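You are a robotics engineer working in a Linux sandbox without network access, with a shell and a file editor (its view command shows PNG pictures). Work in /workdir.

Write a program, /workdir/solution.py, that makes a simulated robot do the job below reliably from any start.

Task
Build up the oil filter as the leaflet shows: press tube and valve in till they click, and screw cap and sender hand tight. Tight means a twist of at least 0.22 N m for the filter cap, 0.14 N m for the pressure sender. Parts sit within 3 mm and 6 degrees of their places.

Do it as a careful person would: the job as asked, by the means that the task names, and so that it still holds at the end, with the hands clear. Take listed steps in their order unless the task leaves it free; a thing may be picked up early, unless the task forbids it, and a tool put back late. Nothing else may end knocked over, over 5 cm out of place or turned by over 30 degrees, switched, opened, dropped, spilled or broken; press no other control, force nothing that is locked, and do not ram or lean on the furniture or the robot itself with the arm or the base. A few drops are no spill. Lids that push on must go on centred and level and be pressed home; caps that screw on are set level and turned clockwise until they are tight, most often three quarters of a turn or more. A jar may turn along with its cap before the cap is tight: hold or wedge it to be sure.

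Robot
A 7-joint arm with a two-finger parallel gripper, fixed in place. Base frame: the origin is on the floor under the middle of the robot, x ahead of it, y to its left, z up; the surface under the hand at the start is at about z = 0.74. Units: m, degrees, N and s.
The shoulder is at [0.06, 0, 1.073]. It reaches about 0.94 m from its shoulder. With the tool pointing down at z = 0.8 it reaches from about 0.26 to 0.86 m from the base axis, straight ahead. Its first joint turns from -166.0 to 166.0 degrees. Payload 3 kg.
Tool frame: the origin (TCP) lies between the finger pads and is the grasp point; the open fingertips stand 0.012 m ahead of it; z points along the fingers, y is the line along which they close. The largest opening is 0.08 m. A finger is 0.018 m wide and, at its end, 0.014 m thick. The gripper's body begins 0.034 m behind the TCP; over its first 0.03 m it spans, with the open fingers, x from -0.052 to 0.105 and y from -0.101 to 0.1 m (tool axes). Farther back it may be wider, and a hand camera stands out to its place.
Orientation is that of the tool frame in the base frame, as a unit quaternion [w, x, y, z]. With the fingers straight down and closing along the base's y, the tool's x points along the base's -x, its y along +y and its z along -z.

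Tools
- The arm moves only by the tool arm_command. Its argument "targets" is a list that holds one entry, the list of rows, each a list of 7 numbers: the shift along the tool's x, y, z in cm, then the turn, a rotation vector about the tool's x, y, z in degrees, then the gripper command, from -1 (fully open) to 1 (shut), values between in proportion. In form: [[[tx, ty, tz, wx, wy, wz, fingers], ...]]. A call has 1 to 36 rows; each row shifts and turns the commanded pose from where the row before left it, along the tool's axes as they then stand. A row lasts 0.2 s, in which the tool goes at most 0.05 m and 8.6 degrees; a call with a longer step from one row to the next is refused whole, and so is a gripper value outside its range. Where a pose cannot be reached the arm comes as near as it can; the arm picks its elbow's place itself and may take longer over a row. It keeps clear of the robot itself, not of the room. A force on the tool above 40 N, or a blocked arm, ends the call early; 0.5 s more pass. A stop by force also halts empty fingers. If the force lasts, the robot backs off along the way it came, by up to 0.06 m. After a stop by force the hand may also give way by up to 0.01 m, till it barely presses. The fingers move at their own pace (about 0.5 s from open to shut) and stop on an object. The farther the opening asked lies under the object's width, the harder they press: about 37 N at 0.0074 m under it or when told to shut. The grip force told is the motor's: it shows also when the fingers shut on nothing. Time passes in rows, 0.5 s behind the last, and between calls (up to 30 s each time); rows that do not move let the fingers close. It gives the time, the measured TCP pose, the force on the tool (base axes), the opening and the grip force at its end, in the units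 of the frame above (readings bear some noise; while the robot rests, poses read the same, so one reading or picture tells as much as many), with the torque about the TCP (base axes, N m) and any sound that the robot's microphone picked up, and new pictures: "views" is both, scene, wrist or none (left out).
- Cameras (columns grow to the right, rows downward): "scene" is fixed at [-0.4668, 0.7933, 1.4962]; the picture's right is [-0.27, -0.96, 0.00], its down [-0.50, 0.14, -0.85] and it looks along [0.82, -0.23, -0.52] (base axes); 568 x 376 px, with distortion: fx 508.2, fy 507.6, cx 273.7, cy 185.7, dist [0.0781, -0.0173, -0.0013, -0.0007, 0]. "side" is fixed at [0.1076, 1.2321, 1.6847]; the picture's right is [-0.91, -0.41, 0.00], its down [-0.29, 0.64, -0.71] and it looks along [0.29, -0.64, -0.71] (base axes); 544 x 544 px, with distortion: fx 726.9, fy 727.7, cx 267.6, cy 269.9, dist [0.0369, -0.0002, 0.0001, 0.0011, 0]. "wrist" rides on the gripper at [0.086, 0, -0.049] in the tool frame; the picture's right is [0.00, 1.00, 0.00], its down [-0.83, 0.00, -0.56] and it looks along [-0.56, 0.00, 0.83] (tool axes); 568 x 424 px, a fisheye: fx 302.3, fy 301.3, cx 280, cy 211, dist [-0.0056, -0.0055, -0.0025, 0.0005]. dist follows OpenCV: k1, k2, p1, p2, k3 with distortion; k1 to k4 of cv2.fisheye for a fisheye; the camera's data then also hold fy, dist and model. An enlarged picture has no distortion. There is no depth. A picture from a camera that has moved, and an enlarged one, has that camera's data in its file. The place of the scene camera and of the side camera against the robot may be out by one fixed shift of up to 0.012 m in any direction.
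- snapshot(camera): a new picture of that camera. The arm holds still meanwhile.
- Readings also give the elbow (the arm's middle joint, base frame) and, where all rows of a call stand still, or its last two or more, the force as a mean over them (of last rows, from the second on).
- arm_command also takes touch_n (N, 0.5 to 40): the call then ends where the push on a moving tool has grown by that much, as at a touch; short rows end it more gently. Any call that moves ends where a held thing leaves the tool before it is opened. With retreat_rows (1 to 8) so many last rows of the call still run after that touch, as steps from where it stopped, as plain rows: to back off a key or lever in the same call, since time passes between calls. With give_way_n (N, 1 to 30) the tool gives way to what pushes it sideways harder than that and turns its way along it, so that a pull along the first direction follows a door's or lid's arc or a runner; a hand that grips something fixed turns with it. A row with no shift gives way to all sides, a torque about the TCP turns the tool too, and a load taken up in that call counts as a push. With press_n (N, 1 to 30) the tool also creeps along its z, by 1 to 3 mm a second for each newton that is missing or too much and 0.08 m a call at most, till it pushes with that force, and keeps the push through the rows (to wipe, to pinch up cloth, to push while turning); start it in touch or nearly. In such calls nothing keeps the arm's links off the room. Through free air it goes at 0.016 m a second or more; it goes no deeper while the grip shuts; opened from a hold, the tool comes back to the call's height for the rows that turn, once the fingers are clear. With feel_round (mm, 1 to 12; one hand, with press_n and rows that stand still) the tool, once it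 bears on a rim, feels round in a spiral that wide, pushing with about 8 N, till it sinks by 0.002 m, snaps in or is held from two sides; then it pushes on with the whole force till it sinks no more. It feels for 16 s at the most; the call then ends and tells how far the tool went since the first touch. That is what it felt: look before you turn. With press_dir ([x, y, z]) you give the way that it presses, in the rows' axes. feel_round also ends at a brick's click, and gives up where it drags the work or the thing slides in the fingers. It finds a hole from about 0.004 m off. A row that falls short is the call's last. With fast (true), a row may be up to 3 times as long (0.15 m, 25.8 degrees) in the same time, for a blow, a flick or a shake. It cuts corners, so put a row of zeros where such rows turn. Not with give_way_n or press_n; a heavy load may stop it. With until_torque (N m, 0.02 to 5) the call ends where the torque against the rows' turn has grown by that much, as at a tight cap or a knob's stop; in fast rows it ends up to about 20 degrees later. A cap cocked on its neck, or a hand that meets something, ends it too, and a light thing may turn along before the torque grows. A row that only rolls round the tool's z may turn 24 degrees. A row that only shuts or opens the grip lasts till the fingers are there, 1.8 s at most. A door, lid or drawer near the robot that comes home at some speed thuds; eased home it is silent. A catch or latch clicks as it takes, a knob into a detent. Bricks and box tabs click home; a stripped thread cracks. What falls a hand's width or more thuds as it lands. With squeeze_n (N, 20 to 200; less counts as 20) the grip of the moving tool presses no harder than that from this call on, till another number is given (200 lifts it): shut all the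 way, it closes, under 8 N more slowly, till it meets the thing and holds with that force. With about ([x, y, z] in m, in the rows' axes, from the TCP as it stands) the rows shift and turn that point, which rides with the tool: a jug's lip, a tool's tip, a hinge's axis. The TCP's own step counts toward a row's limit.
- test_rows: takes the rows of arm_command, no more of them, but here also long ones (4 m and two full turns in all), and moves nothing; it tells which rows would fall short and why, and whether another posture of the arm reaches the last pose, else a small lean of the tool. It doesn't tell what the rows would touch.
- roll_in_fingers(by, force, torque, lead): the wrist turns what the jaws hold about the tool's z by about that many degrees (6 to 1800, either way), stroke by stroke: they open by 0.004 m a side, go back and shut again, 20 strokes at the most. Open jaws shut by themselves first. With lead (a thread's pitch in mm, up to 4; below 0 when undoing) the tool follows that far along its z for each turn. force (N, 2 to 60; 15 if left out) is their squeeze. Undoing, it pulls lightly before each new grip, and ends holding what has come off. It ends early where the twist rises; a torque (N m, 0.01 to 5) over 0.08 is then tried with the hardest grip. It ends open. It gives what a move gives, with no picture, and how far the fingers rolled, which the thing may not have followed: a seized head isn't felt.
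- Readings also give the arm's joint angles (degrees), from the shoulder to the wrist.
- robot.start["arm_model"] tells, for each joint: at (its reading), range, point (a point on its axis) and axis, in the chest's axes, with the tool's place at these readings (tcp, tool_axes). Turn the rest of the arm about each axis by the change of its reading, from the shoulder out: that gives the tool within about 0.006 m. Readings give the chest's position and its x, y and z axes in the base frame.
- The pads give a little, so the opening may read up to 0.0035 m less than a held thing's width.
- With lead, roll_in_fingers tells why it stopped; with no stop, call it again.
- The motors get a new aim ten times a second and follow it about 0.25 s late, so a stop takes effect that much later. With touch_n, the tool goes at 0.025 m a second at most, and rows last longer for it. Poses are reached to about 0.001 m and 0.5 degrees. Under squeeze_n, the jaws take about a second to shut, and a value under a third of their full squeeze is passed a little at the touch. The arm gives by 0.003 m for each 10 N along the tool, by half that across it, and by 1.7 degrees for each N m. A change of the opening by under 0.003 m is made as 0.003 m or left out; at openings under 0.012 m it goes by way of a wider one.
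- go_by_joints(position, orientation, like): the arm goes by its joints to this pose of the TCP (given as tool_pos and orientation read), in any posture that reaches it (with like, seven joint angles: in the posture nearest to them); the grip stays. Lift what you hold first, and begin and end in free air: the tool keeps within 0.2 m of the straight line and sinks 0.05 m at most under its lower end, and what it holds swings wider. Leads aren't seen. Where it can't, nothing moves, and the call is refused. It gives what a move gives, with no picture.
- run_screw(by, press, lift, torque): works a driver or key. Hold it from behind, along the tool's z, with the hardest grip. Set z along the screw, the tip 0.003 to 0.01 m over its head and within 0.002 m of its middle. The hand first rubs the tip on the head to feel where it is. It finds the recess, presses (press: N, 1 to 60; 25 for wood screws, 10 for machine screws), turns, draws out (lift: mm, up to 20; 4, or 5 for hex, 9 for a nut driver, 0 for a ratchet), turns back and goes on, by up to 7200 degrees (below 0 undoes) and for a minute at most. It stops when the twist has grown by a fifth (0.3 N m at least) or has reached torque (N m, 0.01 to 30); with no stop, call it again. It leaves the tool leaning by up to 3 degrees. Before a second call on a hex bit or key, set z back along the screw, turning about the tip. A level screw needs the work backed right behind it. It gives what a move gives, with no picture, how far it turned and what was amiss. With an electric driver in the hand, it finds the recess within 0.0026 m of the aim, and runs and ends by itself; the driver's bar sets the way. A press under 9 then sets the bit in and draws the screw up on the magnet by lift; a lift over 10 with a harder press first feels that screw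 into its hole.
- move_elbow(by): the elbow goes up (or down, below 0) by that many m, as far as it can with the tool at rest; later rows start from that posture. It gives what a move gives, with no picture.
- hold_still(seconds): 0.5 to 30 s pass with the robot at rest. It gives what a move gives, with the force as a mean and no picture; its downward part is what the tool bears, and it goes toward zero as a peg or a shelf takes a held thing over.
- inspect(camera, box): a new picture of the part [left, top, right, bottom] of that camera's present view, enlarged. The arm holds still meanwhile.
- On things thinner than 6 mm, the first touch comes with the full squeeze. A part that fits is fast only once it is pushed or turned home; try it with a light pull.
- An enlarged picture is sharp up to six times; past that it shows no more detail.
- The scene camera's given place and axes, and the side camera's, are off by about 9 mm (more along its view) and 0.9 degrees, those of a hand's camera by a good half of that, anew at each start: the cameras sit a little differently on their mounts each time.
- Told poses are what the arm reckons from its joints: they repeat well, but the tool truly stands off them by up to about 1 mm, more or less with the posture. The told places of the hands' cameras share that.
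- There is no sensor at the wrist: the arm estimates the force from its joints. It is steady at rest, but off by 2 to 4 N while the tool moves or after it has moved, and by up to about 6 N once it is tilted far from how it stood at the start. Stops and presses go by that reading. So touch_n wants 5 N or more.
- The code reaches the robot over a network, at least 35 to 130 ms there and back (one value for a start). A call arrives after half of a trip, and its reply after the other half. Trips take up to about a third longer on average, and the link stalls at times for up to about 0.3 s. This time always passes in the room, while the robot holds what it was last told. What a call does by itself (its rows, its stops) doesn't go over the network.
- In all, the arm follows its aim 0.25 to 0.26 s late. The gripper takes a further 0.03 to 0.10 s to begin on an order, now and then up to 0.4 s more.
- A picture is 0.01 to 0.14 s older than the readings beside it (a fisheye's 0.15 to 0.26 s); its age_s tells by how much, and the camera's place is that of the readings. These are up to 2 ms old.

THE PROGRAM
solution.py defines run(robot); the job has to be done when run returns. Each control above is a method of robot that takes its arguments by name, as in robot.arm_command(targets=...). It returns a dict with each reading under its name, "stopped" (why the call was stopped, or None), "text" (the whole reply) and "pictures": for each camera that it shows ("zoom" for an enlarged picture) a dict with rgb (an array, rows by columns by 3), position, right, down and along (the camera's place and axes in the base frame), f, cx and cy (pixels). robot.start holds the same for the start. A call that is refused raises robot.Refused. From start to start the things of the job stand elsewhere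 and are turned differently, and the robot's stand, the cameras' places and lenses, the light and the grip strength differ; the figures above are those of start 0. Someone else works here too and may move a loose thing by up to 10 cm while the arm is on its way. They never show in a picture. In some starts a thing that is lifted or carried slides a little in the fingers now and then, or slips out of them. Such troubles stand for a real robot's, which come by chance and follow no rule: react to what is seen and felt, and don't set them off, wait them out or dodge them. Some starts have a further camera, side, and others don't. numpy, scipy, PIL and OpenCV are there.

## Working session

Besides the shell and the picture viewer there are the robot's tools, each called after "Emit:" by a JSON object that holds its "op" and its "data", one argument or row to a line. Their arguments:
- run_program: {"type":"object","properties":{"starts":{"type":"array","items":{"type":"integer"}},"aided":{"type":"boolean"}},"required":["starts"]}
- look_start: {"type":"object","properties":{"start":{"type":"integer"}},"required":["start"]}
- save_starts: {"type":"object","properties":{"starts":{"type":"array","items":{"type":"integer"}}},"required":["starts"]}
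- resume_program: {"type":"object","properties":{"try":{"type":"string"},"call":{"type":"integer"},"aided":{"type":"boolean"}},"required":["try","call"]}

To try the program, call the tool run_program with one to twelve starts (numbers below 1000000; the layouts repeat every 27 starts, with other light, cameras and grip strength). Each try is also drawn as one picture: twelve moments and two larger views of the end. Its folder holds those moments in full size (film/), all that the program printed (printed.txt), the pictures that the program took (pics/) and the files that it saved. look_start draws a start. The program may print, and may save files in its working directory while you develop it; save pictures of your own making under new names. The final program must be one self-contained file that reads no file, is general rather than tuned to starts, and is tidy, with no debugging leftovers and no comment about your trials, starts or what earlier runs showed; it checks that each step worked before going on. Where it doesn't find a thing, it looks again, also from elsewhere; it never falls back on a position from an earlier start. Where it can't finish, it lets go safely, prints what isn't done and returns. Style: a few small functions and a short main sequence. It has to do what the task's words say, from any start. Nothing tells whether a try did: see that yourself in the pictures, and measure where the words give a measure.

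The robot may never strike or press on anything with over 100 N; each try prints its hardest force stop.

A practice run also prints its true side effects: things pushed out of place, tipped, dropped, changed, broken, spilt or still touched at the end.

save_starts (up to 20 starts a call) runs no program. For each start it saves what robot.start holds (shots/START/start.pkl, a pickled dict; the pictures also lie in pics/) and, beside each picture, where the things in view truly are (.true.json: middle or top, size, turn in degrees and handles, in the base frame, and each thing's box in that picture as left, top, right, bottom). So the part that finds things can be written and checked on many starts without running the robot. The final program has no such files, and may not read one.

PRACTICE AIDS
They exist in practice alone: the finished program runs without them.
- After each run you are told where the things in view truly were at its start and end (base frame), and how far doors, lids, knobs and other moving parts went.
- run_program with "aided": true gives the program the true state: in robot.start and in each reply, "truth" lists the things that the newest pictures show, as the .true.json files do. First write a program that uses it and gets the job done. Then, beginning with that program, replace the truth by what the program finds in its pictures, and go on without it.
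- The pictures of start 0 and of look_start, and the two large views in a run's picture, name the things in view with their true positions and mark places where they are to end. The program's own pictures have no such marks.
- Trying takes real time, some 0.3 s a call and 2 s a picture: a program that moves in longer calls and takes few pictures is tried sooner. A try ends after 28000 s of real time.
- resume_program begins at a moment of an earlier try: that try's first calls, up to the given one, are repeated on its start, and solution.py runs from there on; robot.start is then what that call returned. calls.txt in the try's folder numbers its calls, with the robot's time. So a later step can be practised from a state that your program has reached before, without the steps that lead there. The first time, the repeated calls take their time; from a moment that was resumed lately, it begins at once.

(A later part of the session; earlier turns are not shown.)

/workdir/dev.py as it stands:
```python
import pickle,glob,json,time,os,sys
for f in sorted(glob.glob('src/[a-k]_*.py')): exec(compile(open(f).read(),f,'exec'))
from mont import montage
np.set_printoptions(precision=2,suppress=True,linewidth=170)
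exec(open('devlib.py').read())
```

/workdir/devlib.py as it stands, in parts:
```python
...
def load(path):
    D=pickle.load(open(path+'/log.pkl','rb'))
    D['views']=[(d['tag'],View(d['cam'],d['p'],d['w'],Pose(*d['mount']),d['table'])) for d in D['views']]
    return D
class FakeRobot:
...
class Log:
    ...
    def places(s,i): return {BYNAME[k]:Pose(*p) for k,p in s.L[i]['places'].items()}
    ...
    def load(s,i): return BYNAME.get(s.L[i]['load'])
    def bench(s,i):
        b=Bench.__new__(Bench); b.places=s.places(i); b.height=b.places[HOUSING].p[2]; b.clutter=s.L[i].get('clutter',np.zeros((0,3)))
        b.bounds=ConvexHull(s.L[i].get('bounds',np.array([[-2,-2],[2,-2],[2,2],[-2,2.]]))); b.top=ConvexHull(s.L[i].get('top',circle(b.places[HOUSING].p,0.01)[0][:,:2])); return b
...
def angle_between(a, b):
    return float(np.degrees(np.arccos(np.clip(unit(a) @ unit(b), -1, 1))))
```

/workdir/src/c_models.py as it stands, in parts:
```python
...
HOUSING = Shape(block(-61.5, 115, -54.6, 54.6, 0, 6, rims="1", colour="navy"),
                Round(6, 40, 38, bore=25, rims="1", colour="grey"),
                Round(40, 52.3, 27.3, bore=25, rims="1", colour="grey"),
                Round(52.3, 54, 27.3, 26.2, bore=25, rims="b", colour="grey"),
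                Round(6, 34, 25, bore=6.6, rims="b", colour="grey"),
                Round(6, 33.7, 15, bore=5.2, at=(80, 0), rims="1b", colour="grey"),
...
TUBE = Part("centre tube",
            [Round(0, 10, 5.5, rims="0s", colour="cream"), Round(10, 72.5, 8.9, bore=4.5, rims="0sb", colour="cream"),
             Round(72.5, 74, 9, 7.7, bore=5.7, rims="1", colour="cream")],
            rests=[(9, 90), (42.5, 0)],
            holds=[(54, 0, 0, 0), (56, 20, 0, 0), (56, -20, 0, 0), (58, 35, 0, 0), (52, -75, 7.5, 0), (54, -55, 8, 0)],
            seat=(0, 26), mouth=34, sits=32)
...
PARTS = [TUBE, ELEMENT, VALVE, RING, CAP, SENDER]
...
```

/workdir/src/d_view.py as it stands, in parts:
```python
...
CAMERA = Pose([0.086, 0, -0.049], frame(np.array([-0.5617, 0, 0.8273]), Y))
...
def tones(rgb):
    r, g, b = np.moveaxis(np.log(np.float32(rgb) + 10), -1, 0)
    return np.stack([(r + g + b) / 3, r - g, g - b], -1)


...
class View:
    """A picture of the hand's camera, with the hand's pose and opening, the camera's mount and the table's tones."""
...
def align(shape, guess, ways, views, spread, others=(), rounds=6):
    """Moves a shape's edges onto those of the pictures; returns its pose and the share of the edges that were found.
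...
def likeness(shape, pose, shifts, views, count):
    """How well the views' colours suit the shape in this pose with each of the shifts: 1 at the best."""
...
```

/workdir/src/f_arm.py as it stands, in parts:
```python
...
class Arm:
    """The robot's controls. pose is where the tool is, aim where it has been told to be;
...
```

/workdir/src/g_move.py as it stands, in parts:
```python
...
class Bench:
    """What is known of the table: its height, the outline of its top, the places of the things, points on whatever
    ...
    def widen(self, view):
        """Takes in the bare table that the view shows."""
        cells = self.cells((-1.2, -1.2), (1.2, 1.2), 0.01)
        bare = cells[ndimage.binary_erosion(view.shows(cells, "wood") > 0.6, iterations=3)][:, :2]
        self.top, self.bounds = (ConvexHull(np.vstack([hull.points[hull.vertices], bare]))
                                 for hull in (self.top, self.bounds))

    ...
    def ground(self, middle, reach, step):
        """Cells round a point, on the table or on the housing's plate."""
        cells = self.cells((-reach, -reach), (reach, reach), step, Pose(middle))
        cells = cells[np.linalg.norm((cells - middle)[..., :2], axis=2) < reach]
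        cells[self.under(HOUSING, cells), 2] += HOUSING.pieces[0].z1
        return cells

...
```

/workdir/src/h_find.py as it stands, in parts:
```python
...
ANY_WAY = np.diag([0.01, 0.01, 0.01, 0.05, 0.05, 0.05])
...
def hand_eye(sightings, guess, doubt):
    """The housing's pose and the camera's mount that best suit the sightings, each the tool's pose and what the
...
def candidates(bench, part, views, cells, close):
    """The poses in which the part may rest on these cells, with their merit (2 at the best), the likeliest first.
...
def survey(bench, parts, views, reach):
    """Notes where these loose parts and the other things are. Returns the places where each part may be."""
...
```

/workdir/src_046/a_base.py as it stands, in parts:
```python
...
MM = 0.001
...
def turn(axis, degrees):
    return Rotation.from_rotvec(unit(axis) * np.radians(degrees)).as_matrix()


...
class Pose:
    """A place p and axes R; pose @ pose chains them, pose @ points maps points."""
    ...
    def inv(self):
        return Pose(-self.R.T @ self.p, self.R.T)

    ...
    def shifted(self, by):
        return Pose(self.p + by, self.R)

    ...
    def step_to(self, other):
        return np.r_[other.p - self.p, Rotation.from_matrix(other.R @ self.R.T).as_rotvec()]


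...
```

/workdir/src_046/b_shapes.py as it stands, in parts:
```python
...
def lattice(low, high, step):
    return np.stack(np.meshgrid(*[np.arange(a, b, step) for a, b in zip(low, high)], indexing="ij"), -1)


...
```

Emit:
{"op": "run_program", "data": {
  "starts": [114,115,116,123,124,125,126,127,128,129,130,131]
}}

```text
start 114: the program ran to its end; ended at 1703 s after 657 calls; force stops 0; side effects: none; picture: runs/048_start114/film.png
truly, at the start (base frame, m): filter element middle [0.28, 0.53, 0.771], turned 56.0 degrees; sealing ring middle [0.569, 0.373, 0.766], turned -41.0 degrees; centre tube middle [0.616, 0.463, 0.783], turned -41.0 degrees; bypass valve middle [0.461, 0.581, 0.757], turned 163.0 degrees; filter cap middle [0.383, 0.75, 0.773], turned -109.0 degrees; pressure sender middle [0.429, 0.534, 0.757], turned -145.0 degrees; parts board middle [0.595, 0.403, 0.752], turned -41.0 degrees
truly, at the end (base frame, m): 
filter element: it slipped out of the fingers
filter element: the arm was stopped on its way: the held thing left the tool; the commanded pose is now the measured one
filter element: it slipped out of the fingers
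the filter is built up

start 115: the program ran to its end; ended at 1172 s after 507 calls; force stops 0; side effects: none; picture: runs/048_start115/film.png
truly, at the start (base frame, m): filter element middle [0.403, 0.432, 0.771], turned 127.0 degrees; sealing ring middle [0.682, 0.3, 0.766], turned -52.0 degrees; centre tube middle [0.745, 0.38, 0.783], turned -52.0 degrees; bypass valve middle [0.502, 0.322, 0.751], turned 5.0 degrees; filter cap middle [0.587, 0.597, 0.773], turned -117.0 degrees; pressure sender middle [0.669, 0.555, 0.751], turned -74.0 degrees
truly, at the end (base frame, m): filter element middle [0.513, 0.492, 0.807], turned 118.0 degrees; sealing ring middle [0.513, 0.491, 0.782], turned 12.0 degrees; centre tube middle [0.513, 0.491, 0.803], turned -35.0 degrees; bypass valve middle [0.513, 0.491, 0.842], turned 14.0 degrees; filter cap middle [0.513, 0.491, 0.831], turned -24.0 degrees; pressure sender middle [0.569, 0.435, 0.79], turned -115.0 degrees; parts board middle [0.713, 0.324, 0.752], turned -52.0 degrees; leaflet middle [0.756, 0.706, 0.873], turned -45.0 degrees; slim relay middle [0.23, 0.716, 0.763], turned -45.0 degrees; cube relay middle [0.269, 0.756, 0.763], turned -45.0 degrees; fuse puller middle [0.309, 0.795, 0.765], turned -45.0 degrees
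filter element: it slipped out of the fingers
sealing ring: the arm was stopped on its way: the held thing left the tool; the commanded pose is now the measured one
the filter is built up

start 116: the program ran to its end; ended at 1046 s after 442 calls; force stops 0; side effects: none; picture: runs/048_start116/film.png
truly, at the start (base frame, m): filter element middle [0.346, 0.788, 0.771], turned 114.0 degrees; sealing ring middle [0.576, 0.374, 0.766], turned -60.0 degrees; centre tube middle [0.65, 0.443, 0.783], turned -60.0 degrees; bypass valve middle [0.48, 0.503, 0.757], turned -168.0 degrees; filter cap middle [0.332, 0.658, 0.773], turned -75.0 degrees; pressure sender middle [0.496, 0.62, 0.751], turned 27.0 degrees; slim relay middle [0.123, 0.752, 0.763], turned -45.0 degrees; cube relay middle [0.087, 0.788, 0.763], turned -45.0 degrees; cube relay middle [0.163, 0.791, 0.763], turned -45.0 degrees
truly, at the end (base frame, m): filter element middle [0.407, 0.528, 0.807], turned 130.0 degrees; sealing ring middle [0.407, 0.527, 0.782], turned -48.0 degrees; centre tube middle [0.406, 0.527, 0.803], turned -43.0 degrees; bypass valve middle [0.406, 0.527, 0.842], turned -141.0 degrees; filter cap middle [0.406, 0.527, 0.831], turned -71.0 degrees; pressure sender middle [0.463, 0.47, 0.79], turned -103.0 degrees; parts board middle [0.61, 0.393, 0.752], turned -60.0 degrees; leaflet middle [0.62, 0.728, 0.873], turned -43.0 degrees; cube relay middle [0.163, 0.791, 0.763], turned -45.0 degrees; fuse puller middle [0.203, 0.831, 0.765], turned -45.0 degrees
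centre tube: the fingers did not close on it
the filter is built up

start 123: the program ran to its end; ended at 1127 s after 519 calls; force stops 0; side effects: none; picture: runs/048_start123/film.png
truly, at the start (base frame, m): filter element middle [0.321, 0.6, 0.771], turned 168.0 degrees; sealing ring middle [0.638, 0.364, 0.766], turned -23.0 degrees; centre tube middle [0.654, 0.464, 0.783], turned -23.0 degrees; bypass valve middle [0.731, 0.52, 0.751], turned 138.0 degrees; filter cap middle [0.599, 0.603, 0.773], turned 86.0 degrees; pressure sender middle [0.469, 0.381, 0.751], turned -119.0 degrees
truly, at the end (base frame, m): filter element middle [0.442, 0.563, 0.807], turned 156.0 degrees; sealing ring middle [0.442, 0.563, 0.782], turned 100.0 degrees; centre tube middle [0.442, 0.562, 0.803], turned -5.0 degrees; bypass valve middle [0.442, 0.562, 0.842], turned -15.0 degrees; filter cap middle [0.442, 0.562, 0.831], turned -11.0 degrees; pressure sender middle [0.499, 0.506, 0.79], turned -154.0 degrees; parts board middle [0.654, 0.4, 0.752], turned -23.0 degrees; leaflet middle [0.685, 0.777, 0.873], turned -45.0 degrees; slim relay middle [0.159, 0.787, 0.763], turned -45.0 degrees; cube relay middle [0.199, 0.827, 0.763], turned -45.0 degrees; fuse puller middle [0.238, 0.866, 0.765], turned -45.0 degrees
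filter element: the fingers did not close on it
the filter is built up

start 124: the program ran to its end; ended at 971 s after 412 calls; force stops 0; side effects: none; picture: runs/048_start124/film.png
truly, at the start (base frame, m): filter element middle [0.238, 0.489, 0.771], turned -149.0 degrees; sealing ring middle [0.626, 0.255, 0.766], turned -60.0 degrees; centre tube middle [0.7, 0.325, 0.783], turned -60.0 degrees; bypass valve middle [0.563, 0.503, 0.751], turned -105.0 degrees; filter cap middle [0.39, 0.287, 0.773], turned -38.0 degrees; pressure sender middle [0.805, 0.249, 0.751], turned 107.0 degrees
truly, at the end (base frame, m): filter element middle [0.513, 0.421, 0.807], turned -173.0 degrees; sealing ring middle [0.512, 0.421, 0.782], turned 99.0 degrees; centre tube middle [0.512, 0.421, 0.803], turned -45.0 degrees; bypass valve middle [0.512, 0.421, 0.842], turned -86.0 degrees; filter cap middle [0.512, 0.421, 0.831], turned -18.0 degrees; pressure sender middle [0.569, 0.364, 0.79], turned 162.0 degrees; parts board middle [0.661, 0.275, 0.752], turned -60.0 degrees; leaflet middle [0.776, 0.599, 0.873], turned -47.0 degrees; slim relay middle [0.23, 0.646, 0.763], turned -45.0 degrees; cube relay middle [0.269, 0.685, 0.763], turned -45.0 degrees; fuse puller middle [0.309, 0.725, 0.765], turned -45.0 degrees
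the filter is built up

start 125: the program ran to its end; ended at 1479 s after 573 calls; force stops 0; side effects: none; picture: runs/048_start125/film.png
truly, at the start (base frame, m): filter element middle [0.481, 0.699, 0.771], turned -109.0 degrees; sealing ring middle [0.668, 0.315, 0.766], turned -50.0 degrees; centre tube middle [0.728, 0.397, 0.783], turned -50.0 degrees; bypass valve middle [0.649, 0.524, 0.751], turned -116.0 degrees; filter cap middle [0.516, 0.573, 0.773], turned 56.0 degrees; pressure sender middle [0.76, 0.177, 0.751], turned -156.0 degrees; parts board middle [0.698, 0.341, 0.752], turned -50.0 degrees
truly, at the end (base frame, m): filter element middle [0.481, 0.699, 0.771], turned -109.0 degrees; sealing ring middle [0.668, 0.315, 0.766], turned -49.0 degrees; centre tube middle [0.725, 0.407, 0.785], turned -35.0 degrees; bypass valve middle [0.649, 0.524, 0.751], turned -116.0 degrees; filter cap middle [0.516, 0.573, 0.773], turned 56.0 degrees; pressure sender middle [0.76, 0.177, 0.751], turned -156.0 degrees; parts board middle [0.698, 0.341, 0.752], turned -49.0 degrees; slim relay middle [0.265, 0.681, 0.763], turned -45.0 degrees; cube relay middle [0.305, 0.721, 0.763], turned -45.0 degrees; leaflet middle [0.805, 0.617, 0.873], turned -46.0 degrees; fuse puller middle [0.344, 0.76, 0.765], turned -45.0 degrees; relay carrier middle [0.286, 0.739, 0.748], turned -45.0 degrees; cube relay middle [0.228, 0.718, 0.763], turned -45.0 degrees; slim relay middle [0.268, 0.757, 0.763], turned -45.0 degrees; cube relay middle [0.308, 0.797, 0.763], turned -45.0 degrees
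centre tube: it slipped out of the fingers
centre tube: the centre tube was not found
centre tube: the centre tube was not found
centre tube: the centre tube was not found
centre tube: the centre tube was not found
centre tube: the centre tube was not found
centre tube: the centre tube was not found
centre tube: the centre tube was not found
centre tube: the centre tube was not found
centre tube: the centre tube was not found
not done: centre tube, filter element, bypass valve, sealing ring, filter cap, pressure sender

start 126: the program ran to its end; ended at 1174 s after 543 calls; force stops 0; side effects: none; picture: runs/048_start126/film.png
truly, at the start (base frame, m): filter element middle [0.599, 0.609, 0.771], turned -91.0 degrees; sealing ring middle [0.568, 0.338, 0.766], turned -40.0 degrees; centre tube middle [0.614, 0.429, 0.783], turned -40.0 degrees; bypass valve middle [0.462, 0.676, 0.751], turned 56.0 degrees; filter cap middle [0.331, 0.421, 0.773], turned -65.0 degrees; pressure sender middle [0.516, 0.438, 0.751], turned 169.0 degrees; parts board middle [0.594, 0.369, 0.752], turned -40.0 degrees
truly, at the end (base frame, m): filter element middle [0.442, 0.562, 0.807], turned -84.0 degrees; sealing ring middle [0.442, 0.562, 0.782], turned 21.0 degrees; centre tube middle [0.442, 0.562, 0.803], turned -25.0 degrees; bypass valve middle [0.442, 0.562, 0.842], turned 62.0 degrees; filter cap middle [0.442, 0.562, 0.831], turned -23.0 degrees; pressure sender middle [0.499, 0.506, 0.79], turned -114.0 degrees; parts board middle [0.594, 0.369, 0.752], turned -40.0 degrees; leaflet middle [0.644, 0.786, 0.873], turned -44.0 degrees; slim relay middle [0.159, 0.787, 0.763], turned -45.0 degrees; cube relay middle [0.199, 0.827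, 0.763], turned -45.0 degrees; fuse puller middle [0.238, 0.866, 0.765], turned -45.0 degrees
the filter is built up

start 127: the program ran to its end; ended at 1421 s after 569 calls; force stops 0; side effects: none; picture: runs/048_start127/film.png
truly, at the start (base frame, m): filter element middle [0.401, 0.754, 0.771], turned 20.0 degrees; sealing ring middle [0.552, 0.439, 0.766], turned -76.0 degrees; centre tube middle [0.642, 0.487, 0.783], turned -76.0 degrees; bypass valve middle [0.508, 0.597, 0.751], turned -47.0 degrees; filter cap middle [0.35, 0.513, 0.773], turned -76.0 degrees; pressure sender middle [0.478, 0.666, 0.751], turned -71.0 degrees
truly, at the end (base frame, m): filter element middle [0.406, 0.598, 0.807], turned 16.0 degrees; sealing ring middle [0.406, 0.597, 0.782], turned -100.0 degrees; centre tube middle [0.407, 0.598, 0.803], turned -57.0 degrees; bypass valve middle [0.407, 0.598, 0.842], turned -3.0 degrees; filter cap middle [0.407, 0.598, 0.831], turned -11.0 degrees; pressure sender middle [0.463, 0.541, 0.79], turned -103.0 degrees; parts board middle [0.591, 0.449, 0.752], turned -76.0 degrees; leaflet middle [0.634, 0.811, 0.873], turned -48.0 degrees; slim relay middle [0.124, 0.822, 0.763], turned -45.0 degrees; cube relay middle [0.163, 0.862, 0.763], turned -45.0 degrees
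filter element: the arm was stopped on its way: the held thing left the tool; the commanded pose is now the measured one
filter element: it slipped out of the fingers
filter cap: it slipped out of the fingers
the filter is built up

start 128: the program ran to its end; ended at 927 s after 398 calls; force stops 0; side effects: none; picture: runs/048_start128/film.png
truly, at the start (base frame, m): filter element middle [0.707, 0.194, 0.771], turned -72.0 degrees; sealing ring middle [0.537, -0.176, 0.766], turned -119.0 degrees; centre tube middle [0.635, -0.204, 0.783], turned -119.0 degrees; bypass valve middle [0.679, 0.085, 0.751], turned -107.0 degrees; filter cap middle [0.581, 0.158, 0.773], turned -35.0 degrees; pressure sender middle [0.454, -0.028, 0.751], turned 52.0 degrees; slim relay middle [0.569, 0.394, 0.763], turned -90.0 degrees; cube relay middle [0.569, 0.446, 0.763], turned -90.0 degrees; cube relay middle [0.625, 0.394, 0.763], turned -90.0 degrees; slim relay middle [0.625, 0.446, 0.763], turned -90.0 degrees; relay carrier middle [0.625, 0.42, 0.748], turned -90.0 degrees; fuse puller middle [0.681, 0.394, 0.765], turned -90.0 degrees; cube relay middle [0.681, 0.446, 0.763], turned -90.0 degrees
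truly, at the end (base frame, m): filter element middle [0.61, 0.035, 0.807], turned -84.0 degrees; sealing ring middle [0.61, 0.035, 0.782], turned -96.0 degrees; centre tube middle [0.61, 0.035, 0.803], turned -98.0 degrees; bypass valve middle [0.61, 0.035, 0.842], turned -100.0 degrees; filter cap middle [0.61, 0.035, 0.831], turned -10.0 degrees; pressure sender middle [0.61, -0.045, 0.79], turned -170.0 degrees; parts board middle [0.572, -0.196, 0.752], turned -119.0 degrees; leaflet middle [0.915, -0.016, 0.873], turned -92.0 degrees; slim relay middle [0.569, 0.394, 0.763], turned -90.0 degrees; cube relay middle [0.625, 0.394, 0.763], turned -90.0 degrees; fuse puller middle [0.681, 0.394, 0.765], turned -90.0 degrees
pressure sender: it slipped out of the fingers
the filter is built up

start 129: the program ran to its end; ended at 1029 s after 445 calls; force stops 0; side effects: none; picture: runs/048_start129/film.png
truly, at the start (base frame, m): filter element middle [0.599, 0.6, 0.771], turned 67.0 degrees; sealing ring middle [0.639, 0.401, 0.766], turned -38.0 degrees; centre tube middle [0.681, 0.494, 0.783], turned -38.0 degrees; bypass valve middle [0.69, 0.313, 0.751], turned 76.0 degrees; filter cap middle [0.363, 0.717, 0.773], turned 158.0 degrees; pressure sender middle [0.386, 0.452, 0.751], turned -51.0 degrees
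truly, at the end (base frame, m): filter element middle [0.477, 0.527, 0.807], turned 50.0 degrees; sealing ring middle [0.478, 0.526, 0.782], turned -119.0 degrees; centre tube middle [0.477, 0.527, 0.803], turned -27.0 degrees; bypass valve middle [0.477, 0.527, 0.842], turned 98.0 degrees; filter cap middle [0.477, 0.527, 0.831], turned -36.0 degrees; pressure sender middle [0.534, 0.47, 0.79], turned 166.0 degrees; parts board middle [0.664, 0.432, 0.752], turned -38.0 degrees; leaflet middle [0.656, 0.79, 0.873], turned -43.0 degrees; slim relay middle [0.194, 0.752, 0.763], turned -45.0 degrees; cube relay middle [0.234, 0.791, 0.763], turned -45.0 degrees; fuse puller middle [0.274, 0.831, 0.765], turned -45.0 degrees
bypass valve: the fingers did not close on it
the filter is built up

start 130: the program ran to its end; ended at 1060 s after 497 calls; force stops 0; side effects: none; picture: runs/048_start130/film.png
truly, at the start (base frame, m): filter element middle [0.418, 0.725, 0.771], turned -139.0 degrees; sealing ring middle [0.576, 0.301, 0.766], turned -26.0 degrees; centre tube middle [0.597, 0.4, 0.783], turned -26.0 degrees; bypass valve middle [0.481, 0.528, 0.757], turned -175.0 degrees; filter cap middle [0.227, 0.396, 0.773], turned -85.0 degrees; pressure sender middle [0.64, 0.481, 0.751], turned 43.0 degrees; parts board middle [0.593, 0.337, 0.752], turned -26.0 degrees
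truly, at the end (base frame, m): filter element middle [0.407, 0.527, 0.807], turned -146.0 degrees; sealing ring middle [0.407, 0.527, 0.782], turned 48.0 degrees; centre tube middle [0.407, 0.527, 0.803], turned 5.0 degrees; bypass valve middle [0.407, 0.527, 0.842], turned 69.0 degrees; filter cap middle [0.407, 0.527, 0.831], turned -1.0 degrees; pressure sender middle [0.463, 0.47, 0.79], turned -100.0 degrees; parts board middle [0.593, 0.337, 0.752], turned -26.0 degrees; leaflet middle [0.66, 0.725, 0.873], turned -45.0 degrees; slim relay middle [0.124, 0.752, 0.763], turned -45.0 degrees; cube relay middle [0.163, 0.791, 0.763], turned -45.0 degrees; fuse puller middle [0.203, 0.831, 0.765], turned -45.0 degrees
the filter is built up

start 131: the program ran to its end; ended at 1080 s after 507 calls; force stops 0; side effects: none; picture: runs/048_start131/film.png
truly, at the start (base frame, m): filter element middle [0.739, -0.104, 0.771], turned -125.0 degrees; sealing ring middle [0.507, -0.257, 0.766], turned -107.0 degrees; centre tube middle [0.609, -0.263, 0.783], turned -107.0 degrees; bypass valve middle [0.756, 0.071, 0.751], turned 111.0 degrees; filter cap middle [0.468, -0.029, 0.773], turned 58.0 degrees; pressure sender middle [0.515, 0.058, 0.751], turned -14.0 degrees; parts board middle [0.545, -0.268, 0.752], turned -107.0 degrees
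truly, at the end (base frame, m): filter element middle [0.61, -0.015, 0.807], turned -112.0 degrees; sealing ring middle [0.61, -0.015, 0.782], turned -166.0 degrees; centre tube middle [0.61, -0.015, 0.803], turned -85.0 degrees; bypass valve middle [0.61, -0.015, 0.842], turned 101.0 degrees; filter cap middle [0.61, -0.015, 0.831], turned -2.0 degrees; pressure sender middle [0.61, -0.095, 0.79], turned 102.0 degrees; parts board middle [0.545, -0.268, 0.752], turned -107.0 degrees; leaflet middle [0.912, -0.065, 0.873], turned -90.0 degrees; slim relay middle [0.569, 0.344, 0.763], turned -90.0 degrees; cube relay middle [0.625, 0.344, 0.763], turned -90.0 degrees; fuse puller middle [0.681, 0.344, 0.765], turned -90.0 degrees
filter element: the fingers did not close on it
the filter is built up
```

View /workdir/runs/048_start114/film.png

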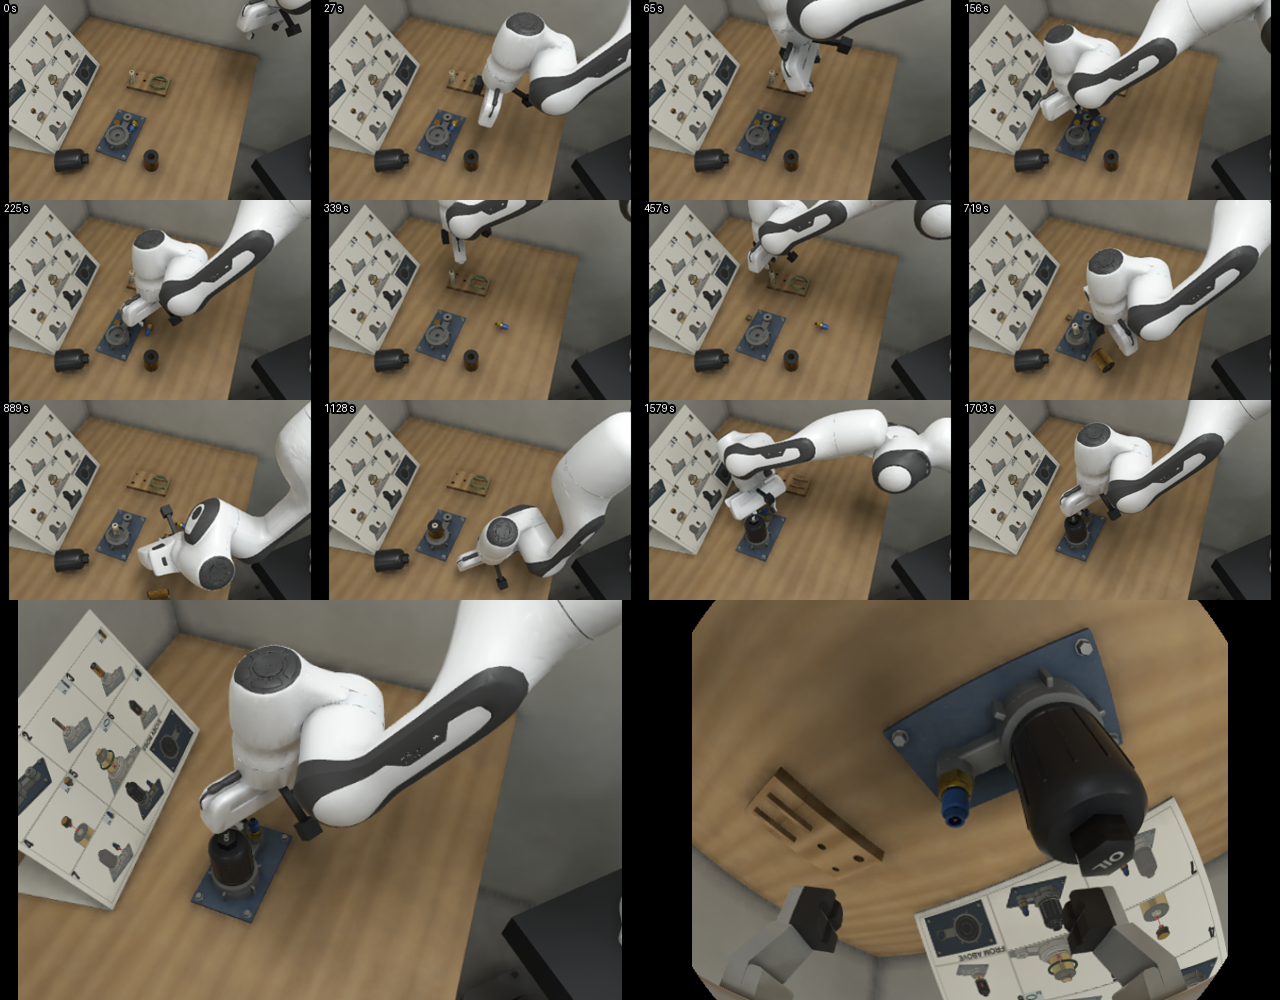

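```bash
cd /workdir; cp solution.py solution_047.py; ls runs/048_start125/pics | grep png | tr '\n' ' ' | cut -c1-1200; echo; cat runs/048_start125/pics/$(ls runs/048_start125/pics | grep zoom.json | tail -1) | tr -d '\n ' | cut -c1-700; cat mont.py
```

```text
000_scene.png 000_side.png 000_wrist.png 001_wrist.png 003_wrist.png 006_zoom.png 008_zoom.png 011_zoom.png 013_zoom.png 016_zoom.png 029_wrist.png 031_wrist.png 034_wrist.png 036_wrist.png 040_zoom.png 042_zoom.png 046_zoom.png 061_zoom.png 063_zoom.png 067_wrist.png 069_wrist.png 072_wrist.png 074_wrist.png 078_zoom.png 080_zoom.png 083_zoom.png 085_zoom.png 087_zoom.png 090_zoom.png 094_wrist.png 097_wrist.png 099_wrist.png 101_wrist.png 103_wrist.png 105_wrist.png 108_wrist.png 111_zoom.png 113_zoom.png 115_zoom.png 117_zoom.png 120_zoom.png 122_zoom.png 129_zoom.png 131_zoom.png 134_wrist.png 136_wrist.png 138_wrist.png 141_wrist.png 145_zoom.png 147_zoom.png 149_zoom.png 151_zoom.png 154_zoom.png 156_zoom.png 160_wrist.png 162_wrist.png 164_wrist.png 167_wrist.png 169_wrist.png 171_wrist.png 173_wrist.png 176_zoom.png 178_zoom.png 180_zoom.png 182_zoom.png 184_zoom.png 186_zoom.png 193_zoom.png 195_zoom.png 198_wrist.png 200_wrist.png 202_wrist.png 205_wrist.png 209_zoom.png 211_zoom.png 213_zoom.png 215_zoom.png 217_zoom.png 219_zoom.png 224_wrist.png 226_wrist.png 228_wrist.png 230_wrist.png 232_wrist.png 234_wrist.png 236_wrist.png 239_zoom.png 241_zoom.png 243_zoom.png 24

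{"position":[0.3954,0.4417,0.9724],"right":[-0.0839,0.9965,0.0009],"down":[0.7422,0.0619,0.6674],"along":[0.665,0.0565,-0.7448],"f":849.8,"cx":265.9,"cy":311.5,"age_s":0.181}
import sys, cv2, numpy as np
def montage(files, cols, out, scale=1.0, labels=None):
    ims=[cv2.imread(f) if isinstance(f,str) else f for f in files]
    h=max(i.shape[0] for i in ims); w=max(i.shape[1] for i in ims)
    rows=(len(ims)+cols-1)//cols
    M=np.zeros((rows*h,cols*w,3),np.uint8)
    for k,i in enumerate(ims):
        i=i.copy()
        if labels: cv2.putText(i,str(labels[k]),(5,20),0,0.7,(0,255,255),2)
        M[(k//cols)*h:(k//cols)*h+i.shape[0],(k%cols)*w:(k%cols)*w+i.shape[1]]=i
    if scale!=1: M=cv2.resize(M,None,fx=scale,fy=scale,interpolation=cv2.INTER_AREA if scale<1 else cv2.INTER_CUBIC)
    cv2.imwrite(out,M)
if __name__=='__main__':
    out=sys.argv[1]; cols=int(sys.argv[2]); sc=float(sys.argv[3]); fs=sys.argv[4:]
    montage(fs,cols,out,sc,[f.split('/')[-1][:-4] for f in fs])
```

```bash
cd /workdir && python - <<'E'
import glob,cv2,numpy as np
out=[]
for r in sorted(glob.glob('runs/0[34]*_start*')):
    try: l=open(r+'/calls.txt').read().strip().split('\n')[-1].split()
    except: continue
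    im=cv2.imread(r+'/film.png')
    if im is None: continue
    im=im[600:].astype(int); mag=((im[...,0]>200)&(im[...,2]>200)&(im[...,1]<60)).sum()
    out.append((float(l[1]),int(l[0]),r[5:],int(mag)))
for o in sorted(out)[-16:]: print(o)
print([o for o in out if o[3]==0])
E
cd runs/048_start125/pics; python ../../../mont.py /workdir/v/a.png 3 0.8 046_zoom.png 078_zoom.png 080_zoom.png 083_zoom.png 069_wrist.png 072_wrist.png
```

```text
(1135.4, 432, '043_start60', 2262)
(1152.1, 558, '037_start7', 1859)
(1157.5, 432, '046_start60', 2190)
(1172.2, 507, '048_start115', 1508)
(1174.2, 543, '048_start126', 2115)
(1209.5, 531, '043_start79', 1202)
(1310.2, 527, '043_start87', 1780)
(1313.0, 646, '047_start118', 1234)
(1414.0, 623, '041_start18', 3036)
(1421.2, 569, '048_start127', 1443)
(1424.0, 635, '042_start46', 1827)
(1439.5, 628, '042_start52', 1405)
(1479.1, 573, '048_start125', 1910)
(1703.1, 657, '048_start114', 0)
(2437.5, 1075, '042_start60', 1845)
(7490.8, 2147, '044_start60', 0)
[(7490.8, 2147, '044_start60', 0), (1703.1, 657, '048_start114', 0)]
```

View /workdir/v/a.png

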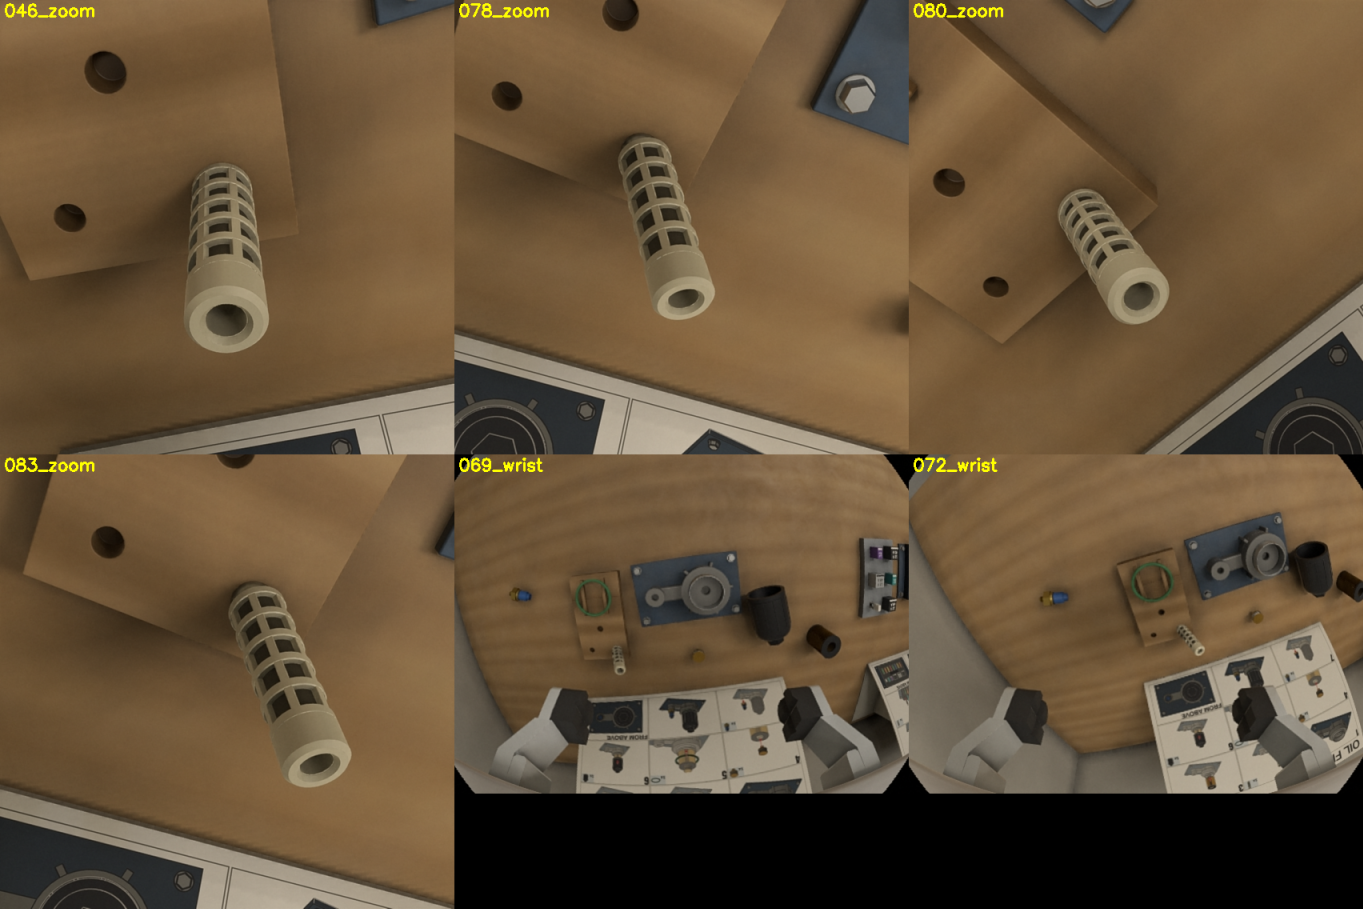

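```bash
cd /workdir && cat >> devlib.py <<'E'

class Pics:
    """Views of a tidy run, from its saved pictures."""
    def __init__(s,run,housing):
        s.d=f'runs/{run}/pics/'; s.mount=CAMERA
        s.names=sorted(f[:-4] for f in os.listdir(s.d) if f.endswith('.png') and ('wrist' in f or 'zoom' in f))
        seen=tones(cv2.imread(s.d+'000_wrist.png')[...,::-1]).reshape(-1,3); w=seen[:,1]+seen[:,2]
        s.table=np.median(seen[w>np.percentile(w,97)-0.25],axis=0)
        guess,sight=housing,[]
        shifts = lattice([-0.03, -0.03, 0], [0.031, 0.031, MM], 3 * MM).reshape(-1, 3)
        for n in [n for n in s.names if 'zoom' in n][:5]:
            v=s.view(n); nearer = guess.shifted(shifts[likeness(HOUSING, guess, shifts, [v], 300).argmax()])
            pose,score=align(HOUSING,nearer,ANY_WAY,[v],4*MM,rounds=8)
            if score>0.7: sight.append((v.tool,v.camera.inv@pose)); guess,s.mount=hand_eye(sight,guess,0.1)
        s.housing,s.mount=hand_eye(sight,Pose([*guess.p[:2],0.74],guess.R),0.1*MM)
    def view(s,n,opening=0.08):
        if not isinstance(n,str): n=[m for m in s.names if int(m.split('_')[0])==n][0]
        c=json.load(open(s.d+n+'.json')); c['rgb']=cv2.imread(s.d+n+'.png')[...,::-1].copy()
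        R=Rotation.from_matrix(np.column_stack([c[k] for k in ('right','down','along')])).as_matrix()@CAMERA.R.T
        return View(c,np.array(c['position'])-R@CAMERA.p,opening,s.mount,s.table)
    def bench(s,start):
        b=Bench(Arm(FakeRobot(start))); b.places[HOUSING]=s.housing; b.height=0.74; return b
E
sed -i 's/b=Bench.__new__(Bench); b.places/b=Bench.__new__(Bench); b.moves=0; b.places/' devlib.py
cat > u2.py <<'E'
exec(open('dev.py').read())
L=Log('045_start60'); v=L.view(3); print(((v.tool@CAMERA.p)-v.lens['position'])*1000)
P=Pics('048_start125',Pose([0.548,0.456,0.74],turn(Z,-45))); print(P.housing.p,CAMERA.step_to(P.mount)*1000)
b=P.bench(125); V=[P.view(n) for n in (67,69,72,74)]
for v in V: b.widen(v)
found=survey(b,PARTS,V,0.4)
pickle.dump(({p.name if hasattr(p,'name') else 'housing' if p is HOUSING else 'board':(q.p,q.R) for p,q in b.places.items()},[(q.p,q.R) for q in found[TUBE]]),open('/tmp/u2.pkl','wb'))
g=found[TUBE][0]; W=[P.view(78),P.view(80)]
t=time.time(); c=candidates(b,TUBE,W,b.ground(g@TUBE.middle,0.02,0.003),True); print(time.time()-t,[(round(m,2),round(angle_between(p.z,Z)),p@TUBE.middle) for m,p in c])
E
python u2.py
```

```text
[ 0.03 -0.77 -0.23]
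[0.55 0.46 0.74] [ -8.26  -3.54   4.31  -2.44 -10.83   1.3 ]
survey filter cap (1.47, 90, array([515., 571., 773.])) (1.24, 90, array([506., 560., 773.]))
survey filter element (1.74, 0, array([480., 697., 771.])) (0.94, 90, array([483., 688., 763.]))
survey centre tube (1.15, 0, array([722., 416., 783.])) (0.97, 90, array([755., 418., 749.]))
survey sealing ring (1.86, 0, array([667., 314., 766.]))
survey pressure sender (1.56, 96, array([759., 177., 751.])) (1.18, 96, array([771., 164., 751.]))
survey bypass valve (1.6, 0, array([649., 522., 751.])) (1.09, 90, array([652., 528., 751.]))
board [0.93, 0.93, 0.56, 0.53, 0.53, 0.51] 40.662
2.3385181427001953 [(np.float64(0.93), 9, array([0.72, 0.41, 0.78])), (np.float64(0.81), 0, array([0.72, 0.42, 0.78])), (np.float64(0.81), 90, array([0.73, 0.43, 0.77])), (np.float64(0.73), 89, array([0.73, 0.43, 0.76])), (np.float64(0.63), 90, array([0.74, 0.41, 0.77])), (np.float64(0.54), 90, array([0.74, 0.41, 0.77]))]
```

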